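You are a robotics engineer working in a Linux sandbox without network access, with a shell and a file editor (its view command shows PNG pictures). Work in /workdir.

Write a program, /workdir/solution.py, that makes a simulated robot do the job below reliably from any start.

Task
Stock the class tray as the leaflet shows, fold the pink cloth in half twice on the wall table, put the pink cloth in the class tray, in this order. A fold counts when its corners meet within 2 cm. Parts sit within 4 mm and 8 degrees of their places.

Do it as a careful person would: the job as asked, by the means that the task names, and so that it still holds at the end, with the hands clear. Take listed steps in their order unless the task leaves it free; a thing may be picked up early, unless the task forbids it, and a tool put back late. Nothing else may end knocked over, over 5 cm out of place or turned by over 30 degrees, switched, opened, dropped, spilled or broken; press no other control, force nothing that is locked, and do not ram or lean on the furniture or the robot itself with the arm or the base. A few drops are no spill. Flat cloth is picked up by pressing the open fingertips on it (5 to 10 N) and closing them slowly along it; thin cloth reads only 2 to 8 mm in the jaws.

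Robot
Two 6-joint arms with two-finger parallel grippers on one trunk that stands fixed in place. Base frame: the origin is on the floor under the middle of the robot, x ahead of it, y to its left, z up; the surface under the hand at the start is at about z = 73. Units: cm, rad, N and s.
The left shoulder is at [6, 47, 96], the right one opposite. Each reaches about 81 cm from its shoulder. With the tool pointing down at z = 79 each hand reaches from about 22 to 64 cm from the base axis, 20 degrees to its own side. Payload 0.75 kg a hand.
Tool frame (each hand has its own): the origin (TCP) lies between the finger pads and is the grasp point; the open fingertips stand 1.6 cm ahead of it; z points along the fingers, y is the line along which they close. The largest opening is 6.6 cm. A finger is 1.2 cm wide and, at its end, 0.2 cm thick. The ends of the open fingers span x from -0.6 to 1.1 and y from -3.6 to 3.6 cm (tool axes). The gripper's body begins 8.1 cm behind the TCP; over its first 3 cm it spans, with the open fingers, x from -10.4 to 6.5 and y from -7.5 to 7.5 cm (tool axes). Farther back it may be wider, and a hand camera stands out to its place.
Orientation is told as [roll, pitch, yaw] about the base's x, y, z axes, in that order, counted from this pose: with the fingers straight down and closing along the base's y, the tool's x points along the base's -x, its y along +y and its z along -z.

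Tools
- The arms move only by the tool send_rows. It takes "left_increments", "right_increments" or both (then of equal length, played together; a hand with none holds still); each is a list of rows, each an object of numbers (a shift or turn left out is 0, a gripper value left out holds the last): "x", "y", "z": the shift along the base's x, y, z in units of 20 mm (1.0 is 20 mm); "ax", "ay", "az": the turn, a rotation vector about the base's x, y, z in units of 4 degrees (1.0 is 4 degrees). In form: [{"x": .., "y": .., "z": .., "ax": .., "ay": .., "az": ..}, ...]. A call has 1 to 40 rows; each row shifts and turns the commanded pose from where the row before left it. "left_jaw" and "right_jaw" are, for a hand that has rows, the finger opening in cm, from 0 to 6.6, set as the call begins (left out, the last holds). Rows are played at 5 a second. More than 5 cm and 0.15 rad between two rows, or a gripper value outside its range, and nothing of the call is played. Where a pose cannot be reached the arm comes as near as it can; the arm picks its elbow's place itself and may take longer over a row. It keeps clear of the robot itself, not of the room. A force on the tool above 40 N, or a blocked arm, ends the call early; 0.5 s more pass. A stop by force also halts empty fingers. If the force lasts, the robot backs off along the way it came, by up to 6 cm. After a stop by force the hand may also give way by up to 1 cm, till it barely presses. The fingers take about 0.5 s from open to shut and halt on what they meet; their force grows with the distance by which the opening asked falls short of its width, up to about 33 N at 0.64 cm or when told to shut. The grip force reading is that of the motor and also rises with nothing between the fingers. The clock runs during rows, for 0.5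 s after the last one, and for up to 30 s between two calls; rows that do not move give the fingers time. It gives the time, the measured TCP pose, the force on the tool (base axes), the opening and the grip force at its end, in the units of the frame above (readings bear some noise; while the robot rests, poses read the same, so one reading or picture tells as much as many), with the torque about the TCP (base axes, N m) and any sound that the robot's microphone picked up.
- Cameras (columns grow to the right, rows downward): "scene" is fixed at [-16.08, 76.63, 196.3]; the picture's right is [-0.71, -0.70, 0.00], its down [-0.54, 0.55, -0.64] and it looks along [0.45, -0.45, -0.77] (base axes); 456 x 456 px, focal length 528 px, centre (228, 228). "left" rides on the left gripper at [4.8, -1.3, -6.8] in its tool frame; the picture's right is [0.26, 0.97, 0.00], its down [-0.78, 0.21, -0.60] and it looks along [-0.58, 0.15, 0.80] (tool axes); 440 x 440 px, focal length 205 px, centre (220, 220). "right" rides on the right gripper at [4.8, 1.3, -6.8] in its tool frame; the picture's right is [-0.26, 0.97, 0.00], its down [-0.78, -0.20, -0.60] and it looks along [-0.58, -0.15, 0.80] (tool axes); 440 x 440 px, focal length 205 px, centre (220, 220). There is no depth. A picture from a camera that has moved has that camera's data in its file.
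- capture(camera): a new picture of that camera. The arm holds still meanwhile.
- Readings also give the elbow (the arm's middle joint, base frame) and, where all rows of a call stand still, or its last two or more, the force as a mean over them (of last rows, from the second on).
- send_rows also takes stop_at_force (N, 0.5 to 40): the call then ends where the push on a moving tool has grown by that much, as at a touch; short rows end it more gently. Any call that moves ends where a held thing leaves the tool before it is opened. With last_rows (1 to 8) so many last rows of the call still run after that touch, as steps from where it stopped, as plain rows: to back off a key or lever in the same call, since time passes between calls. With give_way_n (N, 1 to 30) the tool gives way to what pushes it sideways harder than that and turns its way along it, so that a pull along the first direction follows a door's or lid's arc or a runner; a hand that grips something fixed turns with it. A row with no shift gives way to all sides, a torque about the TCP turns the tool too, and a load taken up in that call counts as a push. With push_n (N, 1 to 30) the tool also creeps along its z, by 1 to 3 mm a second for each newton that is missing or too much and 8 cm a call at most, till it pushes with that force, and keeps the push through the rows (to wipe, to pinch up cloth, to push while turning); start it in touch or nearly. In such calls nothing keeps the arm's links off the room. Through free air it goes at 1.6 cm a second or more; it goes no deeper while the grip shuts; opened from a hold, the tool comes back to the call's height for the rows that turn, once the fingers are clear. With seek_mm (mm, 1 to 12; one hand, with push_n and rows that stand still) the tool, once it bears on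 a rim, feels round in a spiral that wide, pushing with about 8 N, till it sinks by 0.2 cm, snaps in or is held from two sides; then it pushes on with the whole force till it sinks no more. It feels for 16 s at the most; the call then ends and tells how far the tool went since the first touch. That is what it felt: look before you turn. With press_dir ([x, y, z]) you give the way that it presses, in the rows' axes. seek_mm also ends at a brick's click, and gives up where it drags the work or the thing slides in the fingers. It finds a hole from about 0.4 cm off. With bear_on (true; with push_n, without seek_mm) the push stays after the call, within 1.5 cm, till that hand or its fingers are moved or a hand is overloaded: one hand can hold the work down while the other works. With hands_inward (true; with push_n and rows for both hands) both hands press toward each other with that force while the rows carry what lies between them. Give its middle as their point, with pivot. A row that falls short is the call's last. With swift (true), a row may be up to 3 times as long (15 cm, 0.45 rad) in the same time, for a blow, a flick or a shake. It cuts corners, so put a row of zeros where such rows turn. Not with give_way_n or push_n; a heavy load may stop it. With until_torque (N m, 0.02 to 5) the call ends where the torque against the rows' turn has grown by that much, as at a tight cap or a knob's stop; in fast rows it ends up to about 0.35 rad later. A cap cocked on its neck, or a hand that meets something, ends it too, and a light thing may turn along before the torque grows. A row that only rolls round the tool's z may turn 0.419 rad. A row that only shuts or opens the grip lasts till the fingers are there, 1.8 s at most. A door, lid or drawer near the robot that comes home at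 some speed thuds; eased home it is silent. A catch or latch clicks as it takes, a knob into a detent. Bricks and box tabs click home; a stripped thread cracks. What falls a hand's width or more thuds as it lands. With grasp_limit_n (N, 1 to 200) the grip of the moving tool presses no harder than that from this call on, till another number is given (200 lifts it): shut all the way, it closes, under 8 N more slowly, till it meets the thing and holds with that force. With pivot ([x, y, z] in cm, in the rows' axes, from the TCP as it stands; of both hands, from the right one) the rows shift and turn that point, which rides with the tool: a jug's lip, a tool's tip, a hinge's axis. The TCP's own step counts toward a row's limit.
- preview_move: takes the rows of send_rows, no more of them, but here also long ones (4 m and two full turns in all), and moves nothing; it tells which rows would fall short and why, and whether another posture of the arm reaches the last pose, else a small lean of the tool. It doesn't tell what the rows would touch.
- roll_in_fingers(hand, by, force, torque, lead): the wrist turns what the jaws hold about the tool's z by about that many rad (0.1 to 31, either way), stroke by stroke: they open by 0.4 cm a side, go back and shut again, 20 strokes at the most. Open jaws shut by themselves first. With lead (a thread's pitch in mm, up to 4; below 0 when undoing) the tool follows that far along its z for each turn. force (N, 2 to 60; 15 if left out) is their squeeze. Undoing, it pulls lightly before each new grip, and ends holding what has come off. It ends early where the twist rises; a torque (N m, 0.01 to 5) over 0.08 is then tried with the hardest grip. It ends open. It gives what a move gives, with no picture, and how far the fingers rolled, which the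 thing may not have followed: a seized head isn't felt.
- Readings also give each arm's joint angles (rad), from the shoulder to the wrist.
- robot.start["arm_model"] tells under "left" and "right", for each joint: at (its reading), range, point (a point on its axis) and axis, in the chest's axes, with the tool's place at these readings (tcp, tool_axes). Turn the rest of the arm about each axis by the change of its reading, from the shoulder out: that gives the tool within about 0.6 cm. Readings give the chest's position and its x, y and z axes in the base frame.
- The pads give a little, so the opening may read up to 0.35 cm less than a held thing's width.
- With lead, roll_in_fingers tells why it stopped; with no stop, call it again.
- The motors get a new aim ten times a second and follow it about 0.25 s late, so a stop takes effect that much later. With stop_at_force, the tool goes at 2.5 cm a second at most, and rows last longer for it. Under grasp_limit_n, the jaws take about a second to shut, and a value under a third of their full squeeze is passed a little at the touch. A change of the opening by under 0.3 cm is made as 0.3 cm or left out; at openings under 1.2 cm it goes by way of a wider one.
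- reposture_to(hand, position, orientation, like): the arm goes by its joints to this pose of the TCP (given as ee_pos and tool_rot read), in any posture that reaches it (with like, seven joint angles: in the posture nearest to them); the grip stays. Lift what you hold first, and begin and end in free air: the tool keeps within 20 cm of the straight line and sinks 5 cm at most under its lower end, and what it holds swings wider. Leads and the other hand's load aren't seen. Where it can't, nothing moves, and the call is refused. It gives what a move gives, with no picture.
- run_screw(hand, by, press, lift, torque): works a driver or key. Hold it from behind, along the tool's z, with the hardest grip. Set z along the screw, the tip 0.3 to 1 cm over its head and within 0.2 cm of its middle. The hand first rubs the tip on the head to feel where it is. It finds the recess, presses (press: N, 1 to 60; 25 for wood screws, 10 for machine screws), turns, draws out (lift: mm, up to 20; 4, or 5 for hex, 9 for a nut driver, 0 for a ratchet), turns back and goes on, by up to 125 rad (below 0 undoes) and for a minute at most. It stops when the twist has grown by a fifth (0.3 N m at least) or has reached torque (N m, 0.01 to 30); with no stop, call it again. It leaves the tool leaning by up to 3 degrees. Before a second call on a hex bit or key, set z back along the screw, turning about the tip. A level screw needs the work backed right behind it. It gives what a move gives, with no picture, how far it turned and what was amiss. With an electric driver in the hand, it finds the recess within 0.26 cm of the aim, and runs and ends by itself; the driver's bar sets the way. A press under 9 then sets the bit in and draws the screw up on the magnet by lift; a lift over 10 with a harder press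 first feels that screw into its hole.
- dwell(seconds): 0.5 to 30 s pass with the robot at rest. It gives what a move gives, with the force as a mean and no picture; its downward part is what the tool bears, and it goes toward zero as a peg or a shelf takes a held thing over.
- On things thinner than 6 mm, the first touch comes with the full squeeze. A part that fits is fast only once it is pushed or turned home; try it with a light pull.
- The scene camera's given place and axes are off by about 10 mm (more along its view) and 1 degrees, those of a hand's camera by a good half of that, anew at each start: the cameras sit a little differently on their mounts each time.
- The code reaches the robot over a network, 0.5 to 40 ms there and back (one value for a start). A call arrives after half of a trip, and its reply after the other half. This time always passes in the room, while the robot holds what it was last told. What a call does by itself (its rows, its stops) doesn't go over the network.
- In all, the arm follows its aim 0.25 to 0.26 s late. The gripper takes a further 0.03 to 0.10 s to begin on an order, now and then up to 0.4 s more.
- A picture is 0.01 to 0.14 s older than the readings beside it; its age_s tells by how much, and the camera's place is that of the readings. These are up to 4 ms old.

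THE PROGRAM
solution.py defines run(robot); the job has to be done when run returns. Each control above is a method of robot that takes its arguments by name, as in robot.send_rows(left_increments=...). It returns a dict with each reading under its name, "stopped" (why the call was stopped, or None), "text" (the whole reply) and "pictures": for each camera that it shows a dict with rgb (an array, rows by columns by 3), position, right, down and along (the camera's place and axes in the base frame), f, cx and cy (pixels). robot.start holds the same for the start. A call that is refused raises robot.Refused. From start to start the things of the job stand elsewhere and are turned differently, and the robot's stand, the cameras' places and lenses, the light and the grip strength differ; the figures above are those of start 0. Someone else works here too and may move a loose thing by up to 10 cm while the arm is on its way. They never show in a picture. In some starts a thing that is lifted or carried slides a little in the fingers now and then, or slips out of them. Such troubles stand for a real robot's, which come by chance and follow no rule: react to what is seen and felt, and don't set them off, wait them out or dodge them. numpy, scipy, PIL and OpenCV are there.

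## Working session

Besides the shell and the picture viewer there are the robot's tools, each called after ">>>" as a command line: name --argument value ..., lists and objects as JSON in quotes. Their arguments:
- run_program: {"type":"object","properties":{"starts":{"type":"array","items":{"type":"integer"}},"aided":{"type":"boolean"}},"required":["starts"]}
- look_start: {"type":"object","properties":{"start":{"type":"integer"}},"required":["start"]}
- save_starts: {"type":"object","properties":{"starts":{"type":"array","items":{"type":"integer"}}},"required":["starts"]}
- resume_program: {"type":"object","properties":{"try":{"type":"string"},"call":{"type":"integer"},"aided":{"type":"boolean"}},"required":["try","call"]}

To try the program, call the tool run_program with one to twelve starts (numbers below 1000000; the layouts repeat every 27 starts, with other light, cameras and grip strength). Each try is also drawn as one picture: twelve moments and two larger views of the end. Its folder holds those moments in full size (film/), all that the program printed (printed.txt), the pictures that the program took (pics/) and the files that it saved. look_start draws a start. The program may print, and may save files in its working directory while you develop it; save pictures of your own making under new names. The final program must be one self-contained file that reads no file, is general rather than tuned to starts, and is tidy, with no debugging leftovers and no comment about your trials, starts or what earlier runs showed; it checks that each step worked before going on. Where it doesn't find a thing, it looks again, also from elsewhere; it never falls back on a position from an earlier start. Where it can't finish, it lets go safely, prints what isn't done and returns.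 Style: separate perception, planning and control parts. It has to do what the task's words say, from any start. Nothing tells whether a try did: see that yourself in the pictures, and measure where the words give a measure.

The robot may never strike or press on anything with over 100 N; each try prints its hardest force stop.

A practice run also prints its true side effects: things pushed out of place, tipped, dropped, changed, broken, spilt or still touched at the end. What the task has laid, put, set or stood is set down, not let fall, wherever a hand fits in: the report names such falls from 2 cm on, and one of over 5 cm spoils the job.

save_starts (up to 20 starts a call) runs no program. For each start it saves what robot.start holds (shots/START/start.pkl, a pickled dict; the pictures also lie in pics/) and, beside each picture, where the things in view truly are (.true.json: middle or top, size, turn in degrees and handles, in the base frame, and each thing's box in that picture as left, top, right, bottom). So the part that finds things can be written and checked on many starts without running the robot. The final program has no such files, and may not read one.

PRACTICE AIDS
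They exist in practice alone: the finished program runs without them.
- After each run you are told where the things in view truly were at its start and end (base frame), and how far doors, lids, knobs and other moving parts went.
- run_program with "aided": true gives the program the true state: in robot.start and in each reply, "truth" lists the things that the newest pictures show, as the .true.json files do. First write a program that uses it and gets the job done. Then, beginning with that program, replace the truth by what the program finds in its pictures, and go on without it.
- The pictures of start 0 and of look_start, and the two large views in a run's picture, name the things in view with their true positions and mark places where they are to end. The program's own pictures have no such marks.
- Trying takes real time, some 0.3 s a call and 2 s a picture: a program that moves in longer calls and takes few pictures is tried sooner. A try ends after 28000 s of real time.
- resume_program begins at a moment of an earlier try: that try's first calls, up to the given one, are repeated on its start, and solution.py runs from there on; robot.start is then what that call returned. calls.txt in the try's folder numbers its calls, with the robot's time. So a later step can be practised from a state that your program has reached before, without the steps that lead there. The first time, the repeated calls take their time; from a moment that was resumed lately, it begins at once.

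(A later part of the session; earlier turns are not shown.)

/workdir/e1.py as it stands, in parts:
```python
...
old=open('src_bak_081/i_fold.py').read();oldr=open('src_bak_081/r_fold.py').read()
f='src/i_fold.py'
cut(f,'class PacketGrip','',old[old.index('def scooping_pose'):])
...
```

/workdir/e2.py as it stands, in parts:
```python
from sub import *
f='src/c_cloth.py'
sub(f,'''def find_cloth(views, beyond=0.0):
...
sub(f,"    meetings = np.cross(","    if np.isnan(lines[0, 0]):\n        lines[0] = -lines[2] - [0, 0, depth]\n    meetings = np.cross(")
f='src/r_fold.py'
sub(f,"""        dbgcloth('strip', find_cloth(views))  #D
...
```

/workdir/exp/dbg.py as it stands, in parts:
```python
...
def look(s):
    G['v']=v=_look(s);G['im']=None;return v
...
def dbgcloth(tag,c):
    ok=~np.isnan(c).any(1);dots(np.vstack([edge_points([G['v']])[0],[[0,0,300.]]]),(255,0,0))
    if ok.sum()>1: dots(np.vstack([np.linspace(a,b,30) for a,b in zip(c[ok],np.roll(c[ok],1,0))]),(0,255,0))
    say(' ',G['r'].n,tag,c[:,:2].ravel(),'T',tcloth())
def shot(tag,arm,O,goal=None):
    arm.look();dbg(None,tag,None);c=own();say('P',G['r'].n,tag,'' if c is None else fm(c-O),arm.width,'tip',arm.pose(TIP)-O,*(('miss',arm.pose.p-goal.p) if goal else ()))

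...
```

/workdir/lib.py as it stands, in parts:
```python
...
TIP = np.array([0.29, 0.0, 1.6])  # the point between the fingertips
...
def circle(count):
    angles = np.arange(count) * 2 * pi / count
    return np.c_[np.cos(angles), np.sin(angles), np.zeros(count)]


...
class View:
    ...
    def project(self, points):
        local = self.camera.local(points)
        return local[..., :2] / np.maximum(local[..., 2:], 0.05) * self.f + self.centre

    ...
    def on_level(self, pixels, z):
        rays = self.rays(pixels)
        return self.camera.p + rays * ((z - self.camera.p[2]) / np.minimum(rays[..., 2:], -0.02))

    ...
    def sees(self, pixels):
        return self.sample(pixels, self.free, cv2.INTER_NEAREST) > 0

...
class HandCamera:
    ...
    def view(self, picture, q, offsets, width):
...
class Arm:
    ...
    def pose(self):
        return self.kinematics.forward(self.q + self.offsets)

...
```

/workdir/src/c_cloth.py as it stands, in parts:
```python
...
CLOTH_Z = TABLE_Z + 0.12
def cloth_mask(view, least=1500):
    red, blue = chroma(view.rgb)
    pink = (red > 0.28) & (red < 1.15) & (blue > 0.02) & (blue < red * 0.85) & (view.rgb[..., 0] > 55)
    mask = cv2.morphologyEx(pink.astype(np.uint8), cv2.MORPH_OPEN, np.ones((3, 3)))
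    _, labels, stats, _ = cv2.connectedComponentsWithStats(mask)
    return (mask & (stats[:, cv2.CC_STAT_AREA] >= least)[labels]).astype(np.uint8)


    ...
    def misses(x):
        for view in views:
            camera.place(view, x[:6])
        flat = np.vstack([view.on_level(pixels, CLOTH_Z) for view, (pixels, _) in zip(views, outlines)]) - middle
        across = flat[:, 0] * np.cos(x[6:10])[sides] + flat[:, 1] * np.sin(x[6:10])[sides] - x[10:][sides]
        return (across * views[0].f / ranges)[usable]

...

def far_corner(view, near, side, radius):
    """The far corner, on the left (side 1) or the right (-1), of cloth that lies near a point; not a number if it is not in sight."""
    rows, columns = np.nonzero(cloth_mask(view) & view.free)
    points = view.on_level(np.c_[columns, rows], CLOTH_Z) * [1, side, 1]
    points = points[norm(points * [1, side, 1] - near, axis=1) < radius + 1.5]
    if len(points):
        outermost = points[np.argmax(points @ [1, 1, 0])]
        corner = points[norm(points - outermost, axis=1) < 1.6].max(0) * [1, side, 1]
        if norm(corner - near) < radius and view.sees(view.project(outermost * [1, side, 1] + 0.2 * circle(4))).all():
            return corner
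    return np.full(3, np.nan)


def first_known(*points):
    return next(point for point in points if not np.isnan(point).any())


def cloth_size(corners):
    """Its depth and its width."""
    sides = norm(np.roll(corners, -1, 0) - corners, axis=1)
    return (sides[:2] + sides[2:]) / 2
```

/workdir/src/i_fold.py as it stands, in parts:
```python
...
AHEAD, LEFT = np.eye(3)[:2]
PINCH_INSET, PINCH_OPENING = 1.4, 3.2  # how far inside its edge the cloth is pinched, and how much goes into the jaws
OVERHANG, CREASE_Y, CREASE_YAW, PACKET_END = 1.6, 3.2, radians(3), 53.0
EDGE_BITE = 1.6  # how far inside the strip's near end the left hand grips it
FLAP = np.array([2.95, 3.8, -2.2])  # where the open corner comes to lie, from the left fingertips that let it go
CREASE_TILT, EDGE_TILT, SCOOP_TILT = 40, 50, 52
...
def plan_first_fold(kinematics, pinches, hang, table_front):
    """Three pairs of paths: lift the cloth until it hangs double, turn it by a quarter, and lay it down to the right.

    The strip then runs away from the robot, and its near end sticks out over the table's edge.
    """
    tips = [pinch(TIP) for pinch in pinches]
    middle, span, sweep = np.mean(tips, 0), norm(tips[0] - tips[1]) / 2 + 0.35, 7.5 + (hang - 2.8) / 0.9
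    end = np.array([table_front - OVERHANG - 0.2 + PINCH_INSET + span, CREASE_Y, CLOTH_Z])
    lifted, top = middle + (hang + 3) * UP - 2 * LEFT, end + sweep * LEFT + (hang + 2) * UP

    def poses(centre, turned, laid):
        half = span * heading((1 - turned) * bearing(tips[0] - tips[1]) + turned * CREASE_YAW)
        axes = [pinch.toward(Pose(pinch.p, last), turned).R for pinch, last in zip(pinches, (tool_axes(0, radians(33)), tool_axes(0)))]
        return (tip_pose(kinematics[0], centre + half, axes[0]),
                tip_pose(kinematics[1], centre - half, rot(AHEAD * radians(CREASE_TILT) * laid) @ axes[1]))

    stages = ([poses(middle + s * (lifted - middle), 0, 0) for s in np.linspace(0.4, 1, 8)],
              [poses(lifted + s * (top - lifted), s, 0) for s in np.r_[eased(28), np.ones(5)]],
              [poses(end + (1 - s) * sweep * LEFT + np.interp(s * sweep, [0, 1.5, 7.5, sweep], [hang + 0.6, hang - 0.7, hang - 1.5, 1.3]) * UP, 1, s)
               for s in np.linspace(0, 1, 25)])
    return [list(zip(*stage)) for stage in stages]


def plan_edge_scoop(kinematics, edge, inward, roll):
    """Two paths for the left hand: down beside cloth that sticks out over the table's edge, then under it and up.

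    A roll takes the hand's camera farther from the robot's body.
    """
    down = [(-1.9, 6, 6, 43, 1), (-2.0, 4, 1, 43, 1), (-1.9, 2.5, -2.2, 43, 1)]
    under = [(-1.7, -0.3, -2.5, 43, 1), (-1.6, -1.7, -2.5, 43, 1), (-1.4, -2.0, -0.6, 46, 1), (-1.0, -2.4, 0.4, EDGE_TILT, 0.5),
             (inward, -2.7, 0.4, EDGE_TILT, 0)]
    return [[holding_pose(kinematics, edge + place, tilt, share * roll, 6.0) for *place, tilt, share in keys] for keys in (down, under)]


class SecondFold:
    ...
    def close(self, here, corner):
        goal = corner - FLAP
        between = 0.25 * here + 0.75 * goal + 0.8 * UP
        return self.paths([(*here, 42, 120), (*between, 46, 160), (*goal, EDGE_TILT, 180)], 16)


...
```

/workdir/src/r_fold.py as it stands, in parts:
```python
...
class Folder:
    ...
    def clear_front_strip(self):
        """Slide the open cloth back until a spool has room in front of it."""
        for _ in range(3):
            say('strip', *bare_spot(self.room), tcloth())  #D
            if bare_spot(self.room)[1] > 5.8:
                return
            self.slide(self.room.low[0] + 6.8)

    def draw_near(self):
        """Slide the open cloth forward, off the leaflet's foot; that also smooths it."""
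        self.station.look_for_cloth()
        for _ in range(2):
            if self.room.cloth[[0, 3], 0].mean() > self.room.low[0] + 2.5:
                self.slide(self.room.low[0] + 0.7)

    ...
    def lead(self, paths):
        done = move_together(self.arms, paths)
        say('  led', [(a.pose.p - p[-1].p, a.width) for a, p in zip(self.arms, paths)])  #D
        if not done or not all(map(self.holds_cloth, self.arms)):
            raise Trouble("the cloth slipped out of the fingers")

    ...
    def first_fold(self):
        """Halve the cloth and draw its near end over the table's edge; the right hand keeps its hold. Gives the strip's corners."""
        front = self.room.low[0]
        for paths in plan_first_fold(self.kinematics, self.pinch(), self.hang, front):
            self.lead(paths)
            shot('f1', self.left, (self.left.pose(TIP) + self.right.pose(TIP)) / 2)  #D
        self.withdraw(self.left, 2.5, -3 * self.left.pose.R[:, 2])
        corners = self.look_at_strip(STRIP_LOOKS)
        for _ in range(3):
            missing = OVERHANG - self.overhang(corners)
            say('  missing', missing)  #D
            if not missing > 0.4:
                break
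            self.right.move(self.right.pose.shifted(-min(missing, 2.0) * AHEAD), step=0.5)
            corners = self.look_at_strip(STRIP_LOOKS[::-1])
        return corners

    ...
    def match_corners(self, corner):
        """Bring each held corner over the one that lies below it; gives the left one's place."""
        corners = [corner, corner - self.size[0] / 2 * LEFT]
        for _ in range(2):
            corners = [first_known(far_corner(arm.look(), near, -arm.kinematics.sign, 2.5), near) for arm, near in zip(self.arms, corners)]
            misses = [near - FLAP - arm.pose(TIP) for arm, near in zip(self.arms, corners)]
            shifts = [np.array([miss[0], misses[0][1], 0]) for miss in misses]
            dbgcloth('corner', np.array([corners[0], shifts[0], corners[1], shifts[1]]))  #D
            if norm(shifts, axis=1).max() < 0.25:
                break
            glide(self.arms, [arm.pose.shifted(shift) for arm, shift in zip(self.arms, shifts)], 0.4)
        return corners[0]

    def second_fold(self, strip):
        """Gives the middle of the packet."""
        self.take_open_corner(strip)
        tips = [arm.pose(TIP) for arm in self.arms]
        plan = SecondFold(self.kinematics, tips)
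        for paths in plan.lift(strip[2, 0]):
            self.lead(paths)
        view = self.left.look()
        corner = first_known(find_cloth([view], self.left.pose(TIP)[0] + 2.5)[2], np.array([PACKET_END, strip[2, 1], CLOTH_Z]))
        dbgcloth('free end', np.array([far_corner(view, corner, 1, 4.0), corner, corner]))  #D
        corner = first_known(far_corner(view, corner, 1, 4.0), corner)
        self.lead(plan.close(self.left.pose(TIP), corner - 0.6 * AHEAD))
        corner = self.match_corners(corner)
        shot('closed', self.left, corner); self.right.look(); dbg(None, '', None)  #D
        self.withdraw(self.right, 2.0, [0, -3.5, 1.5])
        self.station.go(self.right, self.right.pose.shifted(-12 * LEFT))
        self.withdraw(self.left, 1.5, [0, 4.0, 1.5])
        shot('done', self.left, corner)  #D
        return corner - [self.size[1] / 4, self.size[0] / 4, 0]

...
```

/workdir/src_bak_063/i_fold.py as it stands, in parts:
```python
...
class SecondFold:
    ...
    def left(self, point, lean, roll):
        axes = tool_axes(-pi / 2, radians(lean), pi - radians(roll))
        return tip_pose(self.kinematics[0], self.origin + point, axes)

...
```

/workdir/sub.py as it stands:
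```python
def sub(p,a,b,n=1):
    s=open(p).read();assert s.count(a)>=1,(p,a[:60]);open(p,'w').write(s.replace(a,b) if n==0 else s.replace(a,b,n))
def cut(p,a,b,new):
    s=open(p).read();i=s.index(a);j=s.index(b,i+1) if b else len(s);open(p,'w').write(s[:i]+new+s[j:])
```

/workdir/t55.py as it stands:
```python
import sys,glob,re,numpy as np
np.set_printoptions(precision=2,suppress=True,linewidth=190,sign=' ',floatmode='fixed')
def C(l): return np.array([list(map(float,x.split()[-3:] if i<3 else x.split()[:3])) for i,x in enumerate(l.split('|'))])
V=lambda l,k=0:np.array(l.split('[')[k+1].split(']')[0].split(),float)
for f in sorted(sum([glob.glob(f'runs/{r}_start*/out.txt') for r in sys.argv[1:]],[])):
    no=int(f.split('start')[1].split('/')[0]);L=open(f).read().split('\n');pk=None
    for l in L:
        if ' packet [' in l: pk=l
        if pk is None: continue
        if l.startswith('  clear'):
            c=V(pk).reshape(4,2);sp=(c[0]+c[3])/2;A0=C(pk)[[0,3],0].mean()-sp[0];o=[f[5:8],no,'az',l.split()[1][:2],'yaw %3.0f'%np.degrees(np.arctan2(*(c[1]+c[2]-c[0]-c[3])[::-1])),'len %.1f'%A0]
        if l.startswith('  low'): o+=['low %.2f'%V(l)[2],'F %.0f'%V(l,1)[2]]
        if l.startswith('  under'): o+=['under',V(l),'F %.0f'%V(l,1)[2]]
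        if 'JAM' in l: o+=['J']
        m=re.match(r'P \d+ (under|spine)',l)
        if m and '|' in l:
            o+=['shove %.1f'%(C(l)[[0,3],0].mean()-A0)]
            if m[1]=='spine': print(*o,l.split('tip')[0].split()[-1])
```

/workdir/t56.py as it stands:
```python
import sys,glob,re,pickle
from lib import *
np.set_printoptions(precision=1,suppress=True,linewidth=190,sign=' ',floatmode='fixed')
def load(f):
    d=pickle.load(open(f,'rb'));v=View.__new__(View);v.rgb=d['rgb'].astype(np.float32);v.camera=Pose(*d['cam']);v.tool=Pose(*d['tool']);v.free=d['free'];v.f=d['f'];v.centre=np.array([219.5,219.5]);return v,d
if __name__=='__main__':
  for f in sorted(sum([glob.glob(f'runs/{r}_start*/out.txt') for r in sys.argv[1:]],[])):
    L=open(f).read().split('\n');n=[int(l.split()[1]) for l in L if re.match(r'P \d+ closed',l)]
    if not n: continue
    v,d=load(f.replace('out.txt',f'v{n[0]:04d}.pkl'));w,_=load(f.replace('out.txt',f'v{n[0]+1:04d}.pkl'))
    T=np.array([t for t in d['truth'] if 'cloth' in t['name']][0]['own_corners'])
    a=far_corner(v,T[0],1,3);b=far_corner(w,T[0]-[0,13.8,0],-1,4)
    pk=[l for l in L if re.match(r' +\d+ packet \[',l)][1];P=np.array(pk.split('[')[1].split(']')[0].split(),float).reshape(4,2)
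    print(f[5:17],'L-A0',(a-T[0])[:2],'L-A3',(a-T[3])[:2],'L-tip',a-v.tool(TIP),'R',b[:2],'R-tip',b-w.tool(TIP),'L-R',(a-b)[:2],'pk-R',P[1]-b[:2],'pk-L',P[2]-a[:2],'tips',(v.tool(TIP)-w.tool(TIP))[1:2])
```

```bash
cd /workdir && python t47.py 086 | cut -c1-190; python t55.py 086; python t56.py 086 | cut -c1-175; grep -E "STOP|TROUBLE pinch" runs/086_*/out.txt
```

```text
086_405  1 hang [ 12.6  12.6  12.8  12.7] strip [-0.5  0.1] x [ 0.9  1.7  1.8] y [-0.4 -0.1 -0.6] 1.9 tray [ 1.6  1.4  1.2] [-1.3 -0.9 -1.0] 2.1 0.20
086_406  1 hang [ 12.6  12.7  12.5  12.6] strip [-0.6  0.1] x [ 0.6 -0.2  0.3] y [-0.5 -0.2 -0.8] 0.9 tray [ 0.3 -0.3 -0.5] [-0.3 -0.1  0.3] 1.0 0.25
086_408  1 hang [ 12.5  12.5  12.7  12.5] strip [-0.3  0.3] x [ 0.9  0.1  0.5] y [-0.3  0.6 -0.1] 1.2 tray [ 0.5  0.4  0.0] [-0.1 -0.4 -0.7] 0.8 0.25
086_410  1 hang [ 12.6  12.7  12.7  12.3] strip [-0.2  0.4] x [ 0.4  0.2  1.1] y [-0.2 -3.2 -4.2] 4.3 tray [ 0.6  0.8  0.5] [-0.9 -1.8 -2.0] 2.1 0.34
086_411  1 hang [ 12.3  12.5  12.7  12.5] strip [-0.1  0.2] x [ 0.4 -0.9 -0.6] y [-0.1  0.5 -0.1] 1.4 tray [ 0.2 -0.2 -0.7] [ 0.0 -0.3  0.0] 0.9 0.24
086_413  1 hang [ 12.1  12.2  12.6  12.4] strip [-0.2  0.2] x [ 0.6 -0.1  0.1] y [-0.1 -2.1 -2.4] 2.4 tray [ 0.4  0.0 -0.4] [ 0.0 -2.7 -2.7] 2.8 0.27
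086_415  1 hang [ 12.5  12.5  12.4  12.3] strip [-0.7  0.5] x [ 0.8  1.2  1.7] y [-0.8  0.1 -0.8] 1.9 tray [ 0.6  0.5  0.1] [-0.5 -0.6 -0.5] 0.8 0.20
086_418  1 hang [ 12.1  12.2  12.4  12.2] strip [ 0.0 -0.1] x [ 0.4  0.0 -0.4] y [ 0.0  0.3 -0.2] 0.8 tray [ 0.4  0.2 -0.6] [-0.2 -0.4 -0.3] 1.0 0.24
086_423  1 hang [ 12.3  12.4  12.3  12.1] strip [-0.5  1.9] x [ 1.0  0.6  0.9] y [-0.5 -0.2 -2.0] 2.2 tray [ 0.8  0.5  0.1] [-0.7 -0.4 -0.8] 1.1 0.25
086_426  1 hang [ 11.9  12.7  12.8  12.7] strip [-0.5  0.2] x [ 0.6 -0.6  0.5] y [-0.4 -0.5 -0.9] 1.2 tray [ 0.8  0.9  0.3] [-0.5 -0.6 -0.5] 1.1 0.23
086_428  1 hang [ 12.5  12.5  12.9  12.5] strip [-0.5  0.3] x [ 0.4 -0.2  0.1] y [-0.3  0.5 -0.3] 1.0 tray [ 0.2 -0.3 -0.7] [ 0.0 -0.3 -0.3] 0.9 0.25
086_430  1 hang [ 12.1  12.4  12.6  12.4] strip [-0.3 -0.4] x [ 0.2 -0.4 -0.6] y [-0.3 -0.2 -0.5] 0.8 tray [ 0.4  0.0 -0.9] [-0.6 -0.4  0.4] 1.6 0.41
086 405 az 14 yaw   1 len 15.1 low 0.16 F 6 under [-0.48  0.16  0.16] F 11 shove 1.2 shove 2.6 0.20
086 406 az 14 yaw  -2 len 16.8 low 0.22 F 11 under [-0.42  0.24  0.22] F 10 shove 0.1 shove 0.1 0.25
086 408 az 12 yaw  -2 len 16.6 low 0.11 F 6 under [-0.17  0.29  0.12] F 8 shove 0.0 shove 0.2 0.25
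086 410 az 17 yaw  -7 len 15.5 low 0.04 F 6 under [-0.31  0.21  0.03] F 11 shove 0.9 shove 2.0 0.19
086 410 az 19 yaw  -9 len 15.6 low 0.05 F 6 under [-0.22  0.16  0.04] F 7 shove 1.0 shove 2.1 0.19
086 410 az 24 yaw -11 len 15.8 low 0.09 F 6 under [-0.21  0.16  0.08] F 10 shove 0.3 shove 0.7 0.34
086 411 az 12 yaw   1 len 16.7 low 0.33 F 11 under [-0.62  0.43  0.32] F 10 shove 0.0 shove 0.5 0.24
086 413 az 12 yaw  -1 len 16.1 low 0.22 F 6 under [-0.64  0.55  0.22] F 8 shove -0.0 J shove 0.2 0.27
086 415 az 14 yaw  -5 len 15.9 low 0.07 F 5 under [-0.04 -0.16 -0.13] F 6 shove 1.5 shove 2.0 0.20
086 418 az 12 yaw  -0 len 16.3 low 0.03 F 8 under [-0.30  0.20  0.03] F 6 shove -0.0 shove 0.1 0.24
086 423 az 19 yaw  -6 len 16.5 low 0.21 F 6 under [-0.10  0.04 -0.10] F 6 shove 0.8 shove 1.4 0.00
086 423 az 22 yaw  -7 len 16.7 low 0.16 F 6 under [-0.21 -0.01 -0.15] F 5 shove 0.7 shove 1.4 0.25
086 426 az 12 yaw   8 len 13.3 low 0.42 F 7 under [-0.98  0.68  0.43] F 8 shove 0.7 shove 2.2 0.23
086 428 az 14 yaw  -0 len 16.2 low 0.51 F 10 under [-0.86  0.68  0.48] F 8 shove -0.0 shove 0.1 0.25
086 430 az 12 yaw  -0 len 17.0 low 0.20 F 8 under [-0.06  0.14  0.18] F 6 shove 1.5 shove 2.3 0.00
086 430 az 14 yaw  -1 len 17.0 low 0.47 F 4 under [-0.49  0.43  0.21] F 10 shove 0.0 shove 0.5 0.41
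086_start405 L-A0 [-0.0  0.2] L-A3 [ 0.9 -0.2] L-tip [ 3.0  3.9 -2.3] R [ 52.7   2.4] R-tip [ 3.1 -1.2 -2.2] L-R [-0.1 13.4] pk-R [ 1.0  0.0] pk-L [ 0.9  0.2] tips [ 8.3]
086_start406 L-A0 [-0.5  0.5] L-A3 [ 0.1  0.0] L-tip [ 3.2  3.9 -2.0] R [ 53.0   2.1] R-tip [ 2.9 -1.2 -2.2] L-R [-0.1 13.6] pk-R [ 0.3 -0.2] pk-L [ 0.3 -0.1] tips [ 8.5]
086_start408 L-A0 [-0.3  0.5] L-A3 [ 0.6  0.2] L-tip [ 3.2  3.8 -2.1] R [ 52.6   1.1] R-tip [ 2.9 -1.8 -2.1] L-R [  0.5  13.8] pk-R [ 0.9 -0.1] pk-L [ 0.3 -0.2] tips [ 8.2]
086_start410 L-A0 [ 0.1  0.0] L-A3 [ 0.5 -0.2] L-tip [ 2.8  6.8 -2.1] R [ 53.1   2.9] R-tip [ 3.1  1.8 -2.3] L-R [-0.1 13.2] pk-R [-0.3 -3.7] pk-L [ 1.1 -0.2] tips [ 8.2]
086_start411 L-A0 [-0.2  0.3] L-A3 [ 0.2  0.2] L-tip [ 2.9  3.9 -2.2] R [ 53.3   1.9] R-tip [ 3.0 -0.8 -2.3] L-R [-0.2 13.0] pk-R [ 0.4 -0.6] pk-L [ 0.1  0.3] tips [ 8.3]
086_start413 L-A0 [ nan  nan] L-A3 [ nan  nan] L-tip [ nan  nan  nan] R [ 53.8   2.2] R-tip [ 3.1  0.0 -2.0] L-R [ nan  nan] pk-R [ 0.2 -2.1] pk-L [ nan  nan] tips [ 8.3]
086_start415 L-A0 [-0.1  0.9] L-A3 [ 0.7  0.2] L-tip [ 2.9  3.7 -2.1] R [ nan  nan] R-tip [ nan  nan  nan] L-R [ nan  nan] pk-R [ nan  nan] pk-L [ 1.4 -0.3] tips [ 7.9]
086_start418 L-A0 [ 0.0  0.0] L-A3 [ 0.4  0.0] L-tip [ 3.2  3.8 -2.4] R [ 52.8   0.5] R-tip [ 2.8 -1.6 -2.1] L-R [-0.2 14.0] pk-R [ 0.3  0.2] pk-L [ 0.0 -0.1] tips [ 8.5]
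086_start423 L-A0 [-0.4 -0.2] L-A3 [ 0.6 -0.7] L-tip [ 3.0  3.9 -2.3] R [ 53.0   2.0] R-tip [ 2.7 -1.2 -2.4] L-R [  1.2  13.8] pk-R [ 0.6 -0.0] pk-L [ 0.6 -0.5] tips [ 8.7]
086_start426 L-A0 [ 0.6 -0.7] L-A3 [ 1.2 -1.1] L-tip [ 2.7  4.0 -2.0] R [ 53.9   3.7] R-tip [ 3.6 -0.2 -2.1] L-R [-1.9 13.0] pk-R [ 0.8 -0.0] pk-L [ 0.0  0.3] tips [ 8.7]
086_start428 L-A0 [ 0.2  0.2] L-A3 [ 0.6 -0.2] L-tip [ 2.8  3.7 -2.3] R [ 53.2   2.1] R-tip [ 2.9 -1.8 -2.2] L-R [  0.1  13.6] pk-R [ 0.7 -0.2] pk-L [-0.1  0.1] tips [ 8.1]
086_start430 L-A0 [-0.5  0.1] L-A3 [-0.4 -0.2] L-tip [ 3.1  3.9 -2.1] R [ 53.1   1.1] R-tip [ 2.9 -1.1 -2.2] L-R [-0.4 13.3] pk-R [ 0.3 -0.2] pk-L [ 0.3 -0.0] tips [ 8.3]
```

```bash
cd /workdir && for k in 410 413 405 415; do grep -E "free end|corner|closed|shut" runs/086_start$k/out.txt | cut -c1-170; done
```

```text
P 159 shut 30.7 -0.5 0.1 | -2.3 -0.1 3.2 | -2.3 -0.6 2.5 | 30.3 -0.3 0.1 spread 33.1 0.19 tip [-0.68 -2.67  0.93]
  163 free end [  nan   nan 53.   13.09 53.   13.09] T 52.9 16.2 73.1 | 44.8 12.8 84.6 | 44.8 11.7 84.6 | 52.6 16.3 73.1 spread 14.8
  166 corner [53.   13.09  0.67  0.03 53.   -0.87  0.63  0.03] T 52.9 16.1 73.1 | 50.2 12.2 77.2 | 50.8 11.7 77.0 | 52.5 16.3 73.1 spread 6.3
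  169 corner [53.   13.09  0.03  0.03 53.   -0.87  0.05  0.03] T 52.9 16.1 73.1 | 50.9 12.2 77.1 | 51.4 11.7 76.9 | 52.5 16.3 73.1 spread 6.1
P 170 closed -0.1 3.0 -0.0 | -2.1 -0.9 4.0 | -1.6 -1.4 3.8 | -0.5 3.2 -0.0 spread 6.1 0.19 tip [-2.98 -3.83  2.23]
P 164 shut 31.0 0.6 0.1 | -2.0 -0.2 3.2 | -2.0 -0.3 2.7 | 30.4 0.8 0.1 spread 33.2 0.23 tip [-0.2  -2.41  0.81]
  168 free end [  nan   nan 53.   14.14 53.   14.14] T 53.1 15.6 73.1 | 44.5 12.7 84.5 | 44.6 12.0 84.6 | 52.5 15.7 73.1 spread 14.7
  171 corner [53.   14.14  0.55 -0.04 53.27  2.12  0.74 -0.04] T 53.2 15.6 73.1 | 49.6 12.9 77.4 | 50.4 12.5 77.5 | 52.5 15.7 73.1 spread 6.2
  174 corner [53.   14.14  0.11  0.03 53.63  2.14  0.31  0.03] T 53.1 15.7 73.1 | 50.1 12.9 77.2 | 50.9 12.4 77.3 | 52.5 15.8 73.1 spread 5.8
P 176 closed 0.1 1.6 -0.0 | -2.9 -1.2 3.9 | -2.2 -1.7 4.0 | -0.5 1.7 -0.0 spread 5.7 0.19 tip [-3.13 -3.8   1.72]
P 169 shut 31.6 -1.4 0.1 | -1.4 -0.2 3.3 | -1.5 -0.3 2.8 | 30.7 -0.9 0.1 spread 33.2 0.20 tip [ 0.06 -2.82  0.92]
  173 free end [52.7  15.98 53.   12.77 53.   12.77] T 52.7 15.5 73.1 | 45.0 13.2 84.6 | 45.1 12.3 85.0 | 51.8 15.9 73.1 spread 14.5
  176 corner [52.64 15.84  0.64 -0.04 52.61  2.39  0.55 -0.04] T 52.7 15.5 73.1 | 49.9 14.9 77.2 | 50.5 14.6 77.6 | 51.8 16.0 73.1 spread 5.1
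  179 corner [52.65 15.86  0.13  0.08 52.71  2.45  0.16  0.08] T 52.7 15.6 73.1 | 50.5 14.8 77.3 | 51.0 14.5 77.6 | 51.8 16.0 73.1 spread 4.9
P 180 closed 0.0 -0.3 -0.0 | -2.2 -1.1 4.2 | -1.7 -1.4 4.5 | -0.9 0.1 -0.0 spread 4.9 0.20 tip [-3.08 -3.88  2.3 ]
P 166 shut 29.5 0.1 2.7 | -2.9 -0.6 3.4 | -3.0 -0.8 2.8 | 28.6 0.8 2.1 spread 32.5 0.20 tip [-0.14 -2.74  1.01]
  170 free end [52.38 14.73 53.   13.85 53.   13.85] T 52.5 13.8 73.1 | 45.9 11.7 85.3 | 45.8 10.6 85.6 | 51.7 14.6 73.1 spread 14.5
  173 corner [52.36 14.8   0.67  0.12 52.38  0.84  0.56  0.12] T 52.5 13.8 73.1 | 50.7 13.7 77.3 | 51.5 12.9 77.5 | 51.7 14.6 73.1 spread 4.7
  176 corner [52.35 14.82  0.    0.   52.38  0.84 -0.02  0.  ] T 52.5 13.9 73.1 | 51.4 13.8 77.3 | 52.2 13.0 77.4 | 51.7 14.6 73.1 spread 4.6
P 177 closed 0.1 -0.9 -0.0 | -1.0 -1.0 4.2 | -0.2 -1.8 4.3 | -0.7 -0.2 -0.0 spread 4.6 0.17 tip [-2.95 -3.8   2.16]
```

```bash
cd /workdir && cat > t57.py <<'E'
import sys,glob,re,numpy as np
np.set_printoptions(precision=2,suppress=True,linewidth=190,sign=' ',floatmode='fixed')
def C(l): return np.array([list(map(float,x.split()[-3:] if i<3 else x.split()[:3])) for i,x in enumerate(l.split('|'))])
TP=lambda l:np.array(l.split('tip')[1].split(']')[0].strip(' []').split(),float)
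V=lambda l:np.array(l.split('[')[1].split(']')[0].split(),float)
for r in sys.argv[1:]:
  R=[]
  for f in sorted(glob.glob(f'runs/{r}_start*/out.txt')):
    no=int(f.split('start')[1].split('/')[0]);L=open(f).read().split('\n');g=lambda k:[l for l in L if re.match(r'P \d+ '+k,l) and '|' in l]
    if not g('done'): continue
    fe=V([l for l in L if l.startswith('room')][0])[0]
    s,c,d=C(g('shut')[0]),C(g('closed')[0]),C(g('done')[0]);ts=TP(g('shut')[0])
    S=[l for l in L if re.match(r' +\d+ strip',l)][-1];est=V(S)[4];St=C(S)
    fr=C([l for l in L if re.match(r' +\d+ free end',l)][0]);k=[l for l in L if re.match(r' +\d+ corner',l)][-1];T=C(k);seen=V(k)[0]
    delta=seen-T[[0,3],0].max()
    A=lambda c:c[[0,3],0].mean();H=lambda c:c[[1,2],0].mean()
    R.append([no,H(d)-A(d),est-A(St),A(s)+fe-A(St),delta,A(fr),A(T)-A(fr),A(s)-ts[0],H(s)-ts[0],H(d)-H(c),A(d)-A(c)])
  R=np.array(sorted(R,key=lambda r:r[1]));print(r,'no H-A est-true moved delta Afree drag Lg Hshut flop Amove');print(R);print(np.corrcoef(R.T)[1])
E
python t57.py 085 086
```

```text
085 no H-A est-true moved delta Afree drag Lg Hshut flop Amove
[[379.00  -0.05  -0.12  -0.15  -0.40  54.20   0.00  31.71  -0.19   2.50   0.00]
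 [384.00   0.25  -0.25  -0.10  -0.54  53.95   0.00  31.74  -0.76   1.70   0.00]
 [388.00   0.30   0.53  -0.20  -0.26  53.15   0.00  31.57  -1.63   1.25   0.00]
 [401.00   0.60   0.45  -0.05  -0.16  52.80   0.05  31.06  -1.49   1.40   0.00]
 [383.00   0.60   0.46  -0.10  -0.05  54.40   0.00  31.31  -0.64   2.70   0.05]
 [403.00   0.65   0.09  -0.30  -0.47  53.35   0.05  31.13  -1.22   1.75   0.00]
 [386.00   0.70   0.55  -0.10   0.04  52.40   0.20  30.96  -1.69   1.85   0.00]
 [381.00   0.85   0.25  -0.10  -0.35  53.35   0.00  31.21  -1.34   2.05   0.00]
 [396.00   1.05   0.21  -0.05  -0.25  52.70   0.10  31.32  -1.08   1.90  -0.10]
 [378.00   1.10   0.53  -0.15  -0.05  52.60   0.00  31.20  -1.60   1.60   0.00]
 [399.00   1.35   1.14  -0.20   0.60  52.40   0.00  30.50  -2.05   2.10   0.00]
 [391.00   1.65   0.50  -0.10   0.12  52.90   0.00  30.95  -1.80   2.70   0.00]]
[ 0.30  1.00  0.62  0.10  0.69 -0.64  0.02 -0.77 -0.70  0.25 -0.21]
086 no H-A est-true moved delta Afree drag Lg Hshut flop Amove
[[411.00  -0.95  -0.07   0.00  -0.19  53.10   0.00  32.08   0.18   2.25   0.00]
 [430.00  -0.60  -0.29  -0.20  -0.55  53.15   0.00  31.82  -0.48   2.05   0.05]
 [418.00  -0.40   0.46  -0.20   0.12  52.35   0.00  30.90  -1.20   2.35   0.00]
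 [426.00  -0.35   0.93  -0.20   0.57  51.90  -0.35  30.68  -2.02   0.65  -0.10]
 [413.00  -0.30   0.50  -0.10  -0.10  52.80   0.00  30.90  -1.80   2.05   0.00]
 [406.00  -0.25   0.11  -0.15  -0.46  53.05   0.05  31.52  -1.28   1.80   0.00]
 [428.00  -0.25   0.35  -0.10   0.21  52.90   0.00  31.24  -1.46   1.40   0.00]
 [408.00  -0.15   0.19  -0.15  -0.33  52.95   0.00  31.13  -1.32   1.70   0.10]
 [423.00   0.25   0.43  -0.05  -0.39  53.85   0.15  31.10  -0.65   2.10   0.00]
 [410.00   0.45   0.62  -0.15   0.10  52.75  -0.05  31.18  -1.62   2.00   0.00]
 [415.00   1.05   2.77  -0.15  -0.15  52.10   0.00  29.19  -2.81   1.35   0.00]
 [405.00   1.30   0.61  -0.10  -0.05  52.25   0.00  31.09  -1.51   2.70  -0.10]]
[-0.35  1.00  0.65 -0.02  0.05 -0.34  0.14 -0.62 -0.60  0.13 -0.36]
```

```bash
cd /workdir && python t51.py 086 | cut -c1-20,90-200; grep -E "strip|under|shut|missing" runs/086_start423/out.txt | cut -c1-190; grep -E "strip|under|shut|missing" runs/085_start388/out.txt | cut -c1-190
```

```text
086 405 xf 32.25 fe-.0 0.5 | yaw -4 over [ 2.1  2.1] mat [ 1.4  2.3] z-0.7 est 2.0 1.7 flap 1.7 H-A 1.3
086 406 xf 32.25 fe-1.4 1.2 | yaw -4 over [ 2.1  2.4] mat [ 1.9  2.4] z-0.8 est 2.1 2.1 flap 1.6 H-A -0.2
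086 408 xf 27.25 fe-1.4 0.8 | yaw -2 over [ 2.1  2.2] mat [ 1.5  2.3] z-1.2 est 1.8 1.8 flap 1.7 H-A -0.2
086 410 xf 32.25 fe-0.4 0.9 | yaw -2 over [ 2.6  2.2] mat [ 2.2  2.5] z-1.3 est 2.8 2.0 flap 1.8 H-A 0.4
086 411 xf 27.25 fe-.7 1.7 | yaw 0 over [ 1.4  1.4] mat [ 1.1  1.5] z-0.3 est 1.7 1.7 flap 0.9 H-A -1.0
086 413 xf 27.25 fe+.3 0.9 | yaw 0 over [ 2.2  2.2] mat [ 1.8  2.4] z-0.9 est 2.1 1.9 flap 2.1 H-A -0.3
086 415 xf 32.25 fe-1.9 -0.1 | yaw -1 over [ 2.9  2.9] mat [ 3.5  4.3] z-1.8 est 2.9 1.5 flap 3.8 H-A 1.1
086 418 xf 27.25 fe+1.7 1.5 | yaw -1 over [ 1.8  1.6] mat [ 1.2  1.6] z-0.3 est 1.7 1.5 flap 2.1 H-A -0.4
086 423 xf 32.25 fe-1.4 0.9 | yaw -4 over [ 2.4  2.1] mat [ 1.9  2.8] z-2.0 est 2.3 2.0 flap 1.8 H-A 0.2
086 426 xf 27.25 fe+.9 1.8 | yaw 1 over [ 2.1  1.9] mat [ 1.6  2.1] z-0.6 est 1.9 1.8 flap 2.2 H-A -0.4
086 428 xf 32.25 fe-1.3 1.1 | yaw -3 over [ 1.9  2.1] mat [ 1.5  1.8] z-0.6 est 1.9 2.0 flap 1.6 H-A -0.2
086 430 xf 27.25 fe-1.7 1.3 | yaw -2 over [ 1.8  1.4] mat [ 1.2  1.3] z-0.3 est 1.7 1.3 flap 1.2 H-A -0.6
strip [32.99  4.   73.  ] 2.18 35.2 20.2 73.1 | 33.4 -13.0 73.1 | 61.0 -13.9 73.1 | 63.0 18.1 73.1 spread 42.9
strip [35.23 -2.   73.  ] 6.65 38.7 18.9 73.1 | 38.9 -15.0 73.1 | 66.4 -14.6 73.1 | 66.4 18.1 73.1 spread 43.5
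  150 strip [29.88  0.6  63.69 -1.92 64.26 12.54 30.45 14.24] T 64.2 13.2 73.1 | 31.0 14.7 73.2 | 30.7 13.8 72.7 | 63.3 13.8 73.1 spread 33.5
  missing 0.78
  155 strip [28.47  0.89 62.19 -2.62 63.18 11.96 29.54 14.44] T 63.2 12.5 73.1 | 29.8 14.8 72.3 | 30.2 13.8 71.0 | 62.3 13.0 73.1 spread 33.5
  missing -0.21
P 160 under 31.4 -1.3 0.1 | -1.5 -0.1 3.3 | 0.0 -2.0 0.9 | 30.5 -0.8 0.1 spread 33.1 5.98 tip [-0.01 -4.51  2.61] miss [-0.03  0.1  -0.09]
P 165 shut 31.3 -1.3 0.1 | -1.1 0.1 3.6 | -0.6 -1.7 1.6 | 30.5 -0.8 0.1 spread 32.6 0.22 tip [-0.2  -2.65  0.91]
  under [-0.1   0.04 -0.1 ] [ -4.7 -15.1   6.5]
P 197 under 17.8 6.5 -0.0 | 17.5 6.8 -0.0 | 17.7 5.0 1.3 | 16.9 7.1 -0.0 spread 2.6 6.60 tip [3.89 1.46 2.5 ]
  under [-0.21 -0.01 -0.15] [ -5.7 -14.4   5.3]
P 218 under 17.9 6.5 -0.0 | 17.7 6.8 -0.0 | 17.5 5.4 1.3 | 17.0 7.1 -0.0 spread 2.2 6.60 tip [3.71 1.57 2.45]
strip [34.87  4.   73.  ] 5.54 38.4 12.2 73.1 | 35.0 -20.8 73.1 | 62.6 -23.0 73.1 | 66.1 8.9 73.1 spread 43.0
strip [35.52 -2.   73.  ] 6.85 38.7 10.1 73.1 | 38.9 -23.8 73.1 | 66.5 -23.2 73.1 | 66.4 9.8 73.1 spread 43.4
  190 strip [30.07  1.1  63.88  0.16 64.48 14.43 29.65 14.46] T 64.4 13.4 73.1 | 30.8 14.4 73.1 | 30.0 12.6 72.6 | 63.5 13.1 73.1 spread 34.4
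  missing 0.14
P 195 under 32.3 -0.5 0.1 | -0.9 -0.5 2.7 | -1.8 -1.6 1.5 | 31.4 -0.8 0.1 spread 34.1 5.94 tip [ 0.24 -4.62  2.6 ] miss [-0.13 -0.01 -0.1 ]
P 200 shut 32.2 -0.5 0.1 | -1.0 -0.4 3.1 | -1.9 -1.5 1.7 | 31.3 -0.8 0.1 spread 34.2 0.20 tip [ 0.18 -2.6   1.  ]
  under [-0.75  0.48  0.31] [-10.5 -15.8  11.2]
P 229 under 17.2 4.6 0.1 | 16.8 5.1 0.1 | 17.5 3.2 0.3 | 16.3 4.4 -0.0 spread 2.0 6.58 tip [3.29 1.74 2.9 ]
```

```bash
cd /workdir && python - <<'E'
from sub import *
cut('src/c_cloth.py','def far_corner','def first_known','''def far_corner(view, near, side):
    """The far corner, on the left (side 1) or the right (-1), of cloth that lies near a point; the point itself if there is none.

    A corner that is out of sight is placed by the edges that run toward it.
    """
    rows, columns = np.nonzero(cloth_mask(view) & view.free)
    points, mirror = view.on_level(np.c_[columns, rows], CLOTH_Z), np.array([1, side, 1])
    points = points[norm(points - near, axis=1) < 6]
    if not len(points):
        return near
    outermost = points[np.argmax(points @ [1, side, 0])]
    reach = 1.6 if view.sees(view.project(outermost + 0.2 * circle(4))).all() else 4.0
    return mirror * (mirror * points[norm(points - outermost, axis=1) < reach]).max(0)


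''')
cut('src/c_cloth.py','def first_known','def cloth_size','')
p='src/r_fold.py'
cut(p,"        view = self.left.look()\n        corner = first_known","        shot('closed'",'''        corner = far_corner(self.left.look(), np.array([PACKET_END, self.left.pose(TIP)[1] + FLAP[1], CLOTH_Z]), 1)
        dbgcloth('free end', np.array([corner]))  #D
        self.lead(plan.close(self.left.pose(TIP), corner - 0.5 * AHEAD))
        corner = self.match_corners(corner)
''')
sub(p,"[first_known(far_corner(arm.look(), near, -arm.kinematics.sign, 2.5), near) for","[far_corner(arm.look(), near, -arm.kinematics.sign) for")
sub(p,"""        for _ in range(2):
            corners = [far""","""        for _ in range(3):
            corners = [far""")
sub(p,"shifts = [np.array([miss[0], misses[0][1], 0]) for miss in misses]","shifts = [np.array([miss[0], misses[0][1], 0]).clip(-1.5, 1.5) for miss in misses]")
sub(p,"-min(missing, 2.0) * AHEAD","-min(missing - 0.2, 2.0) * AHEAD")
p='src/i_fold.py'
sub(p,"PACKET_END = 1.6,","PACKET_END = 1.45,")
sub(p,"table_front - OVERHANG - 0.2 +","table_front - OVERHANG - 0.35 +")
sub(p,"[2.95, 3.8, -2.2]","[3.1, 3.8, -2.2]")
sub(p,"(-1.9, 2.5, -2.2, 43, 1)]","(-1.9, 2.5, -2.5, 43, 1)]")
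sub(p,"[(-1.7, -0.3, -2.5, 43, 1), (-1.6, -1.7, -2.5, 43, 1),","[(-1.7, -0.3, -2.9, 43, 1), (-1.6, -1.8, -2.9, 43, 1),")
E
python build.py exp/dbg.py exp/s2.py; cat t49.py | head -30; cat t22.py | head -30; sed -n '/^def find_leaflet/,/^class Tray/p' src/e_room.py; grep -E "^room|pick|TROUBLE|FAILED" runs/076_start12/out.txt runs/076_start14/out.txt | cut -c1-200 | head; ls -d runs/076*
```

```text
from t22 import *
K=Kinematics('right')
def room_of(k):
    T=layout(k);tr=[t for t in T if 'class tray' in t['name'] and 'centre' in t][0]
    r=Room(np.array([27.25,-50,73]),np.array([74.75 if k in(3,6,7,8,11,12,13,19,21,22,25) else 79.75,50,73]),None,None)
    r.tray=Tray(Pose([*tr['centre'][:2],73.3],rot_z(radians(tr['yaw']+90))));r.stocked=leaflet_parts();return r
if __name__=='__main__':
  c=np.array([[36,4,73.1],[53,4,73.1],[53,17.5,73.1],[36,17.5,73.1]])
  for k in range(27):
    r=room_of(k);g=PacketGrip(K,c,62);a,b=g.carry(r.tray)
    end=g.over_tray(r.tray,-5.8,1.1,46,3.0)
    Q=np.array([K.inverse(p) for p in a+b])
    print(k,round(degrees(bearing(r.tray.pose.R[:,0]))),np.array([clearance(p,0,r.obstacles()) for p in b[-4:]]+[clearance(end,3,r.obstacles()),clearance(end.shifted(-5*end.R[:,2]),3,r.obstacles())]),'q4min',Q[:,4].min().round(2),'spare',np.minimum(Q-K.LOW,K.HIGH-Q).min(0),'step',abs(np.diff(Q,axis=0)).max(0),round(end.R[2,2],2))
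  print(Q)
from lib import *
import json,glob,pickle
np.set_printoptions(precision=1,suppress=True,linewidth=200)
def layout(k):
    T={}
    for f in glob.glob(f'shots/{k}/pics/*.true.json')+glob.glob(f'shots/{k}/*.true.json'):
        d=json.load(open(f))
        for t in (d if isinstance(d,list) else d.get('things',d)):
            T[(t['name'],str(t.get('centre',t.get('top'))))]=t
    return list(T.values())
if __name__=='__main__':
    for t in layout(0): print({k:v for k,v in t.items() if k!='box'})
def find_leaflet(views, low, high):
    """A box round the leaning leaflet, from the line where its warm white sheet meets the table."""
    top = TopView(views, (high[0] - 22, low[1]), high, TABLE_Z)
    bright, red, blue = np.moveaxis(top.tones, -1, 0)
    paper = np.where((abs(red - 0.05) < 0.1) & (abs(blue) < 0.1) & (top.count > 0), bright + 3 * red, -9)
    foot = np.clip((np.roll(paper, -3, 0) - bright - 3 * np.clip(red, 0, 0.02)) / 0.2, 0, 1)
    foot[-20:] = 0
    pose, cover = find_rectangle(top, foot, (0.5, LEAFLET_WIDTH), np.radians(np.arange(-10, 10.1, 0.5)))
    if cover < 0.3:
        return None
    half = LEAFLET_WIDTH / 2 + 1.0
    return Box(Pose(pose.p, pose.R @ rot_y(radians(15))), (-0.4, -half, 0), (12, half, 32))


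class Tray:
runs/076_start12/out.txt:room 56 [ 26.8 -50.4  73. ] 0.96 11 [ 0.64 -0.31 -0.03 -0.31  0.4  -1.8 ] [-0.41 -0.59  0.6   0.26  1.3  -1.81]
runs/076_start12/out.txt:TROUBLE 81 purple pot no hand can get at the purple pot
runs/076_start12/out.txt:TROUBLE 89 purple pot no hand can get at the purple pot
runs/076_start12/out.txt:TROUBLE 97 purple pot no hand can get at the purple pot
runs/076_start12/out.txt:TROUBLE 105 purple pot no hand can get at the purple pot
runs/076_start12/out.txt:TROUBLE 113 purple pot no hand can get at the purple pot
runs/076_start12/out.txt:TROUBLE 121 purple pot no hand can get at the purple pot
runs/076_start12/out.txt:FAILED purple pot no hand can get at the purple pot
runs/076_start14/out.txt:room 56 [ 31.6 -45.6  73. ] 0.88 11 [ 0.28  0.15 -0.18  0.72  0.47  0.2 ] [-0.59  0.69 -0.67  0.96  2.95 -2.13]
runs/076_start14/out.txt:pick left purple pot [70.77 42.47 74.87] [-0.01  0.    1.  ] cost 0.7 lean 35 az -0 open 4.8
runs/076_start0
runs/076_start10
runs/076_start12
runs/076_start13
runs/076_start14
runs/076_start16
runs/076_start2
runs/076_start20
runs/076_start23
runs/076_start5
runs/076_start6
runs/076_start7
```

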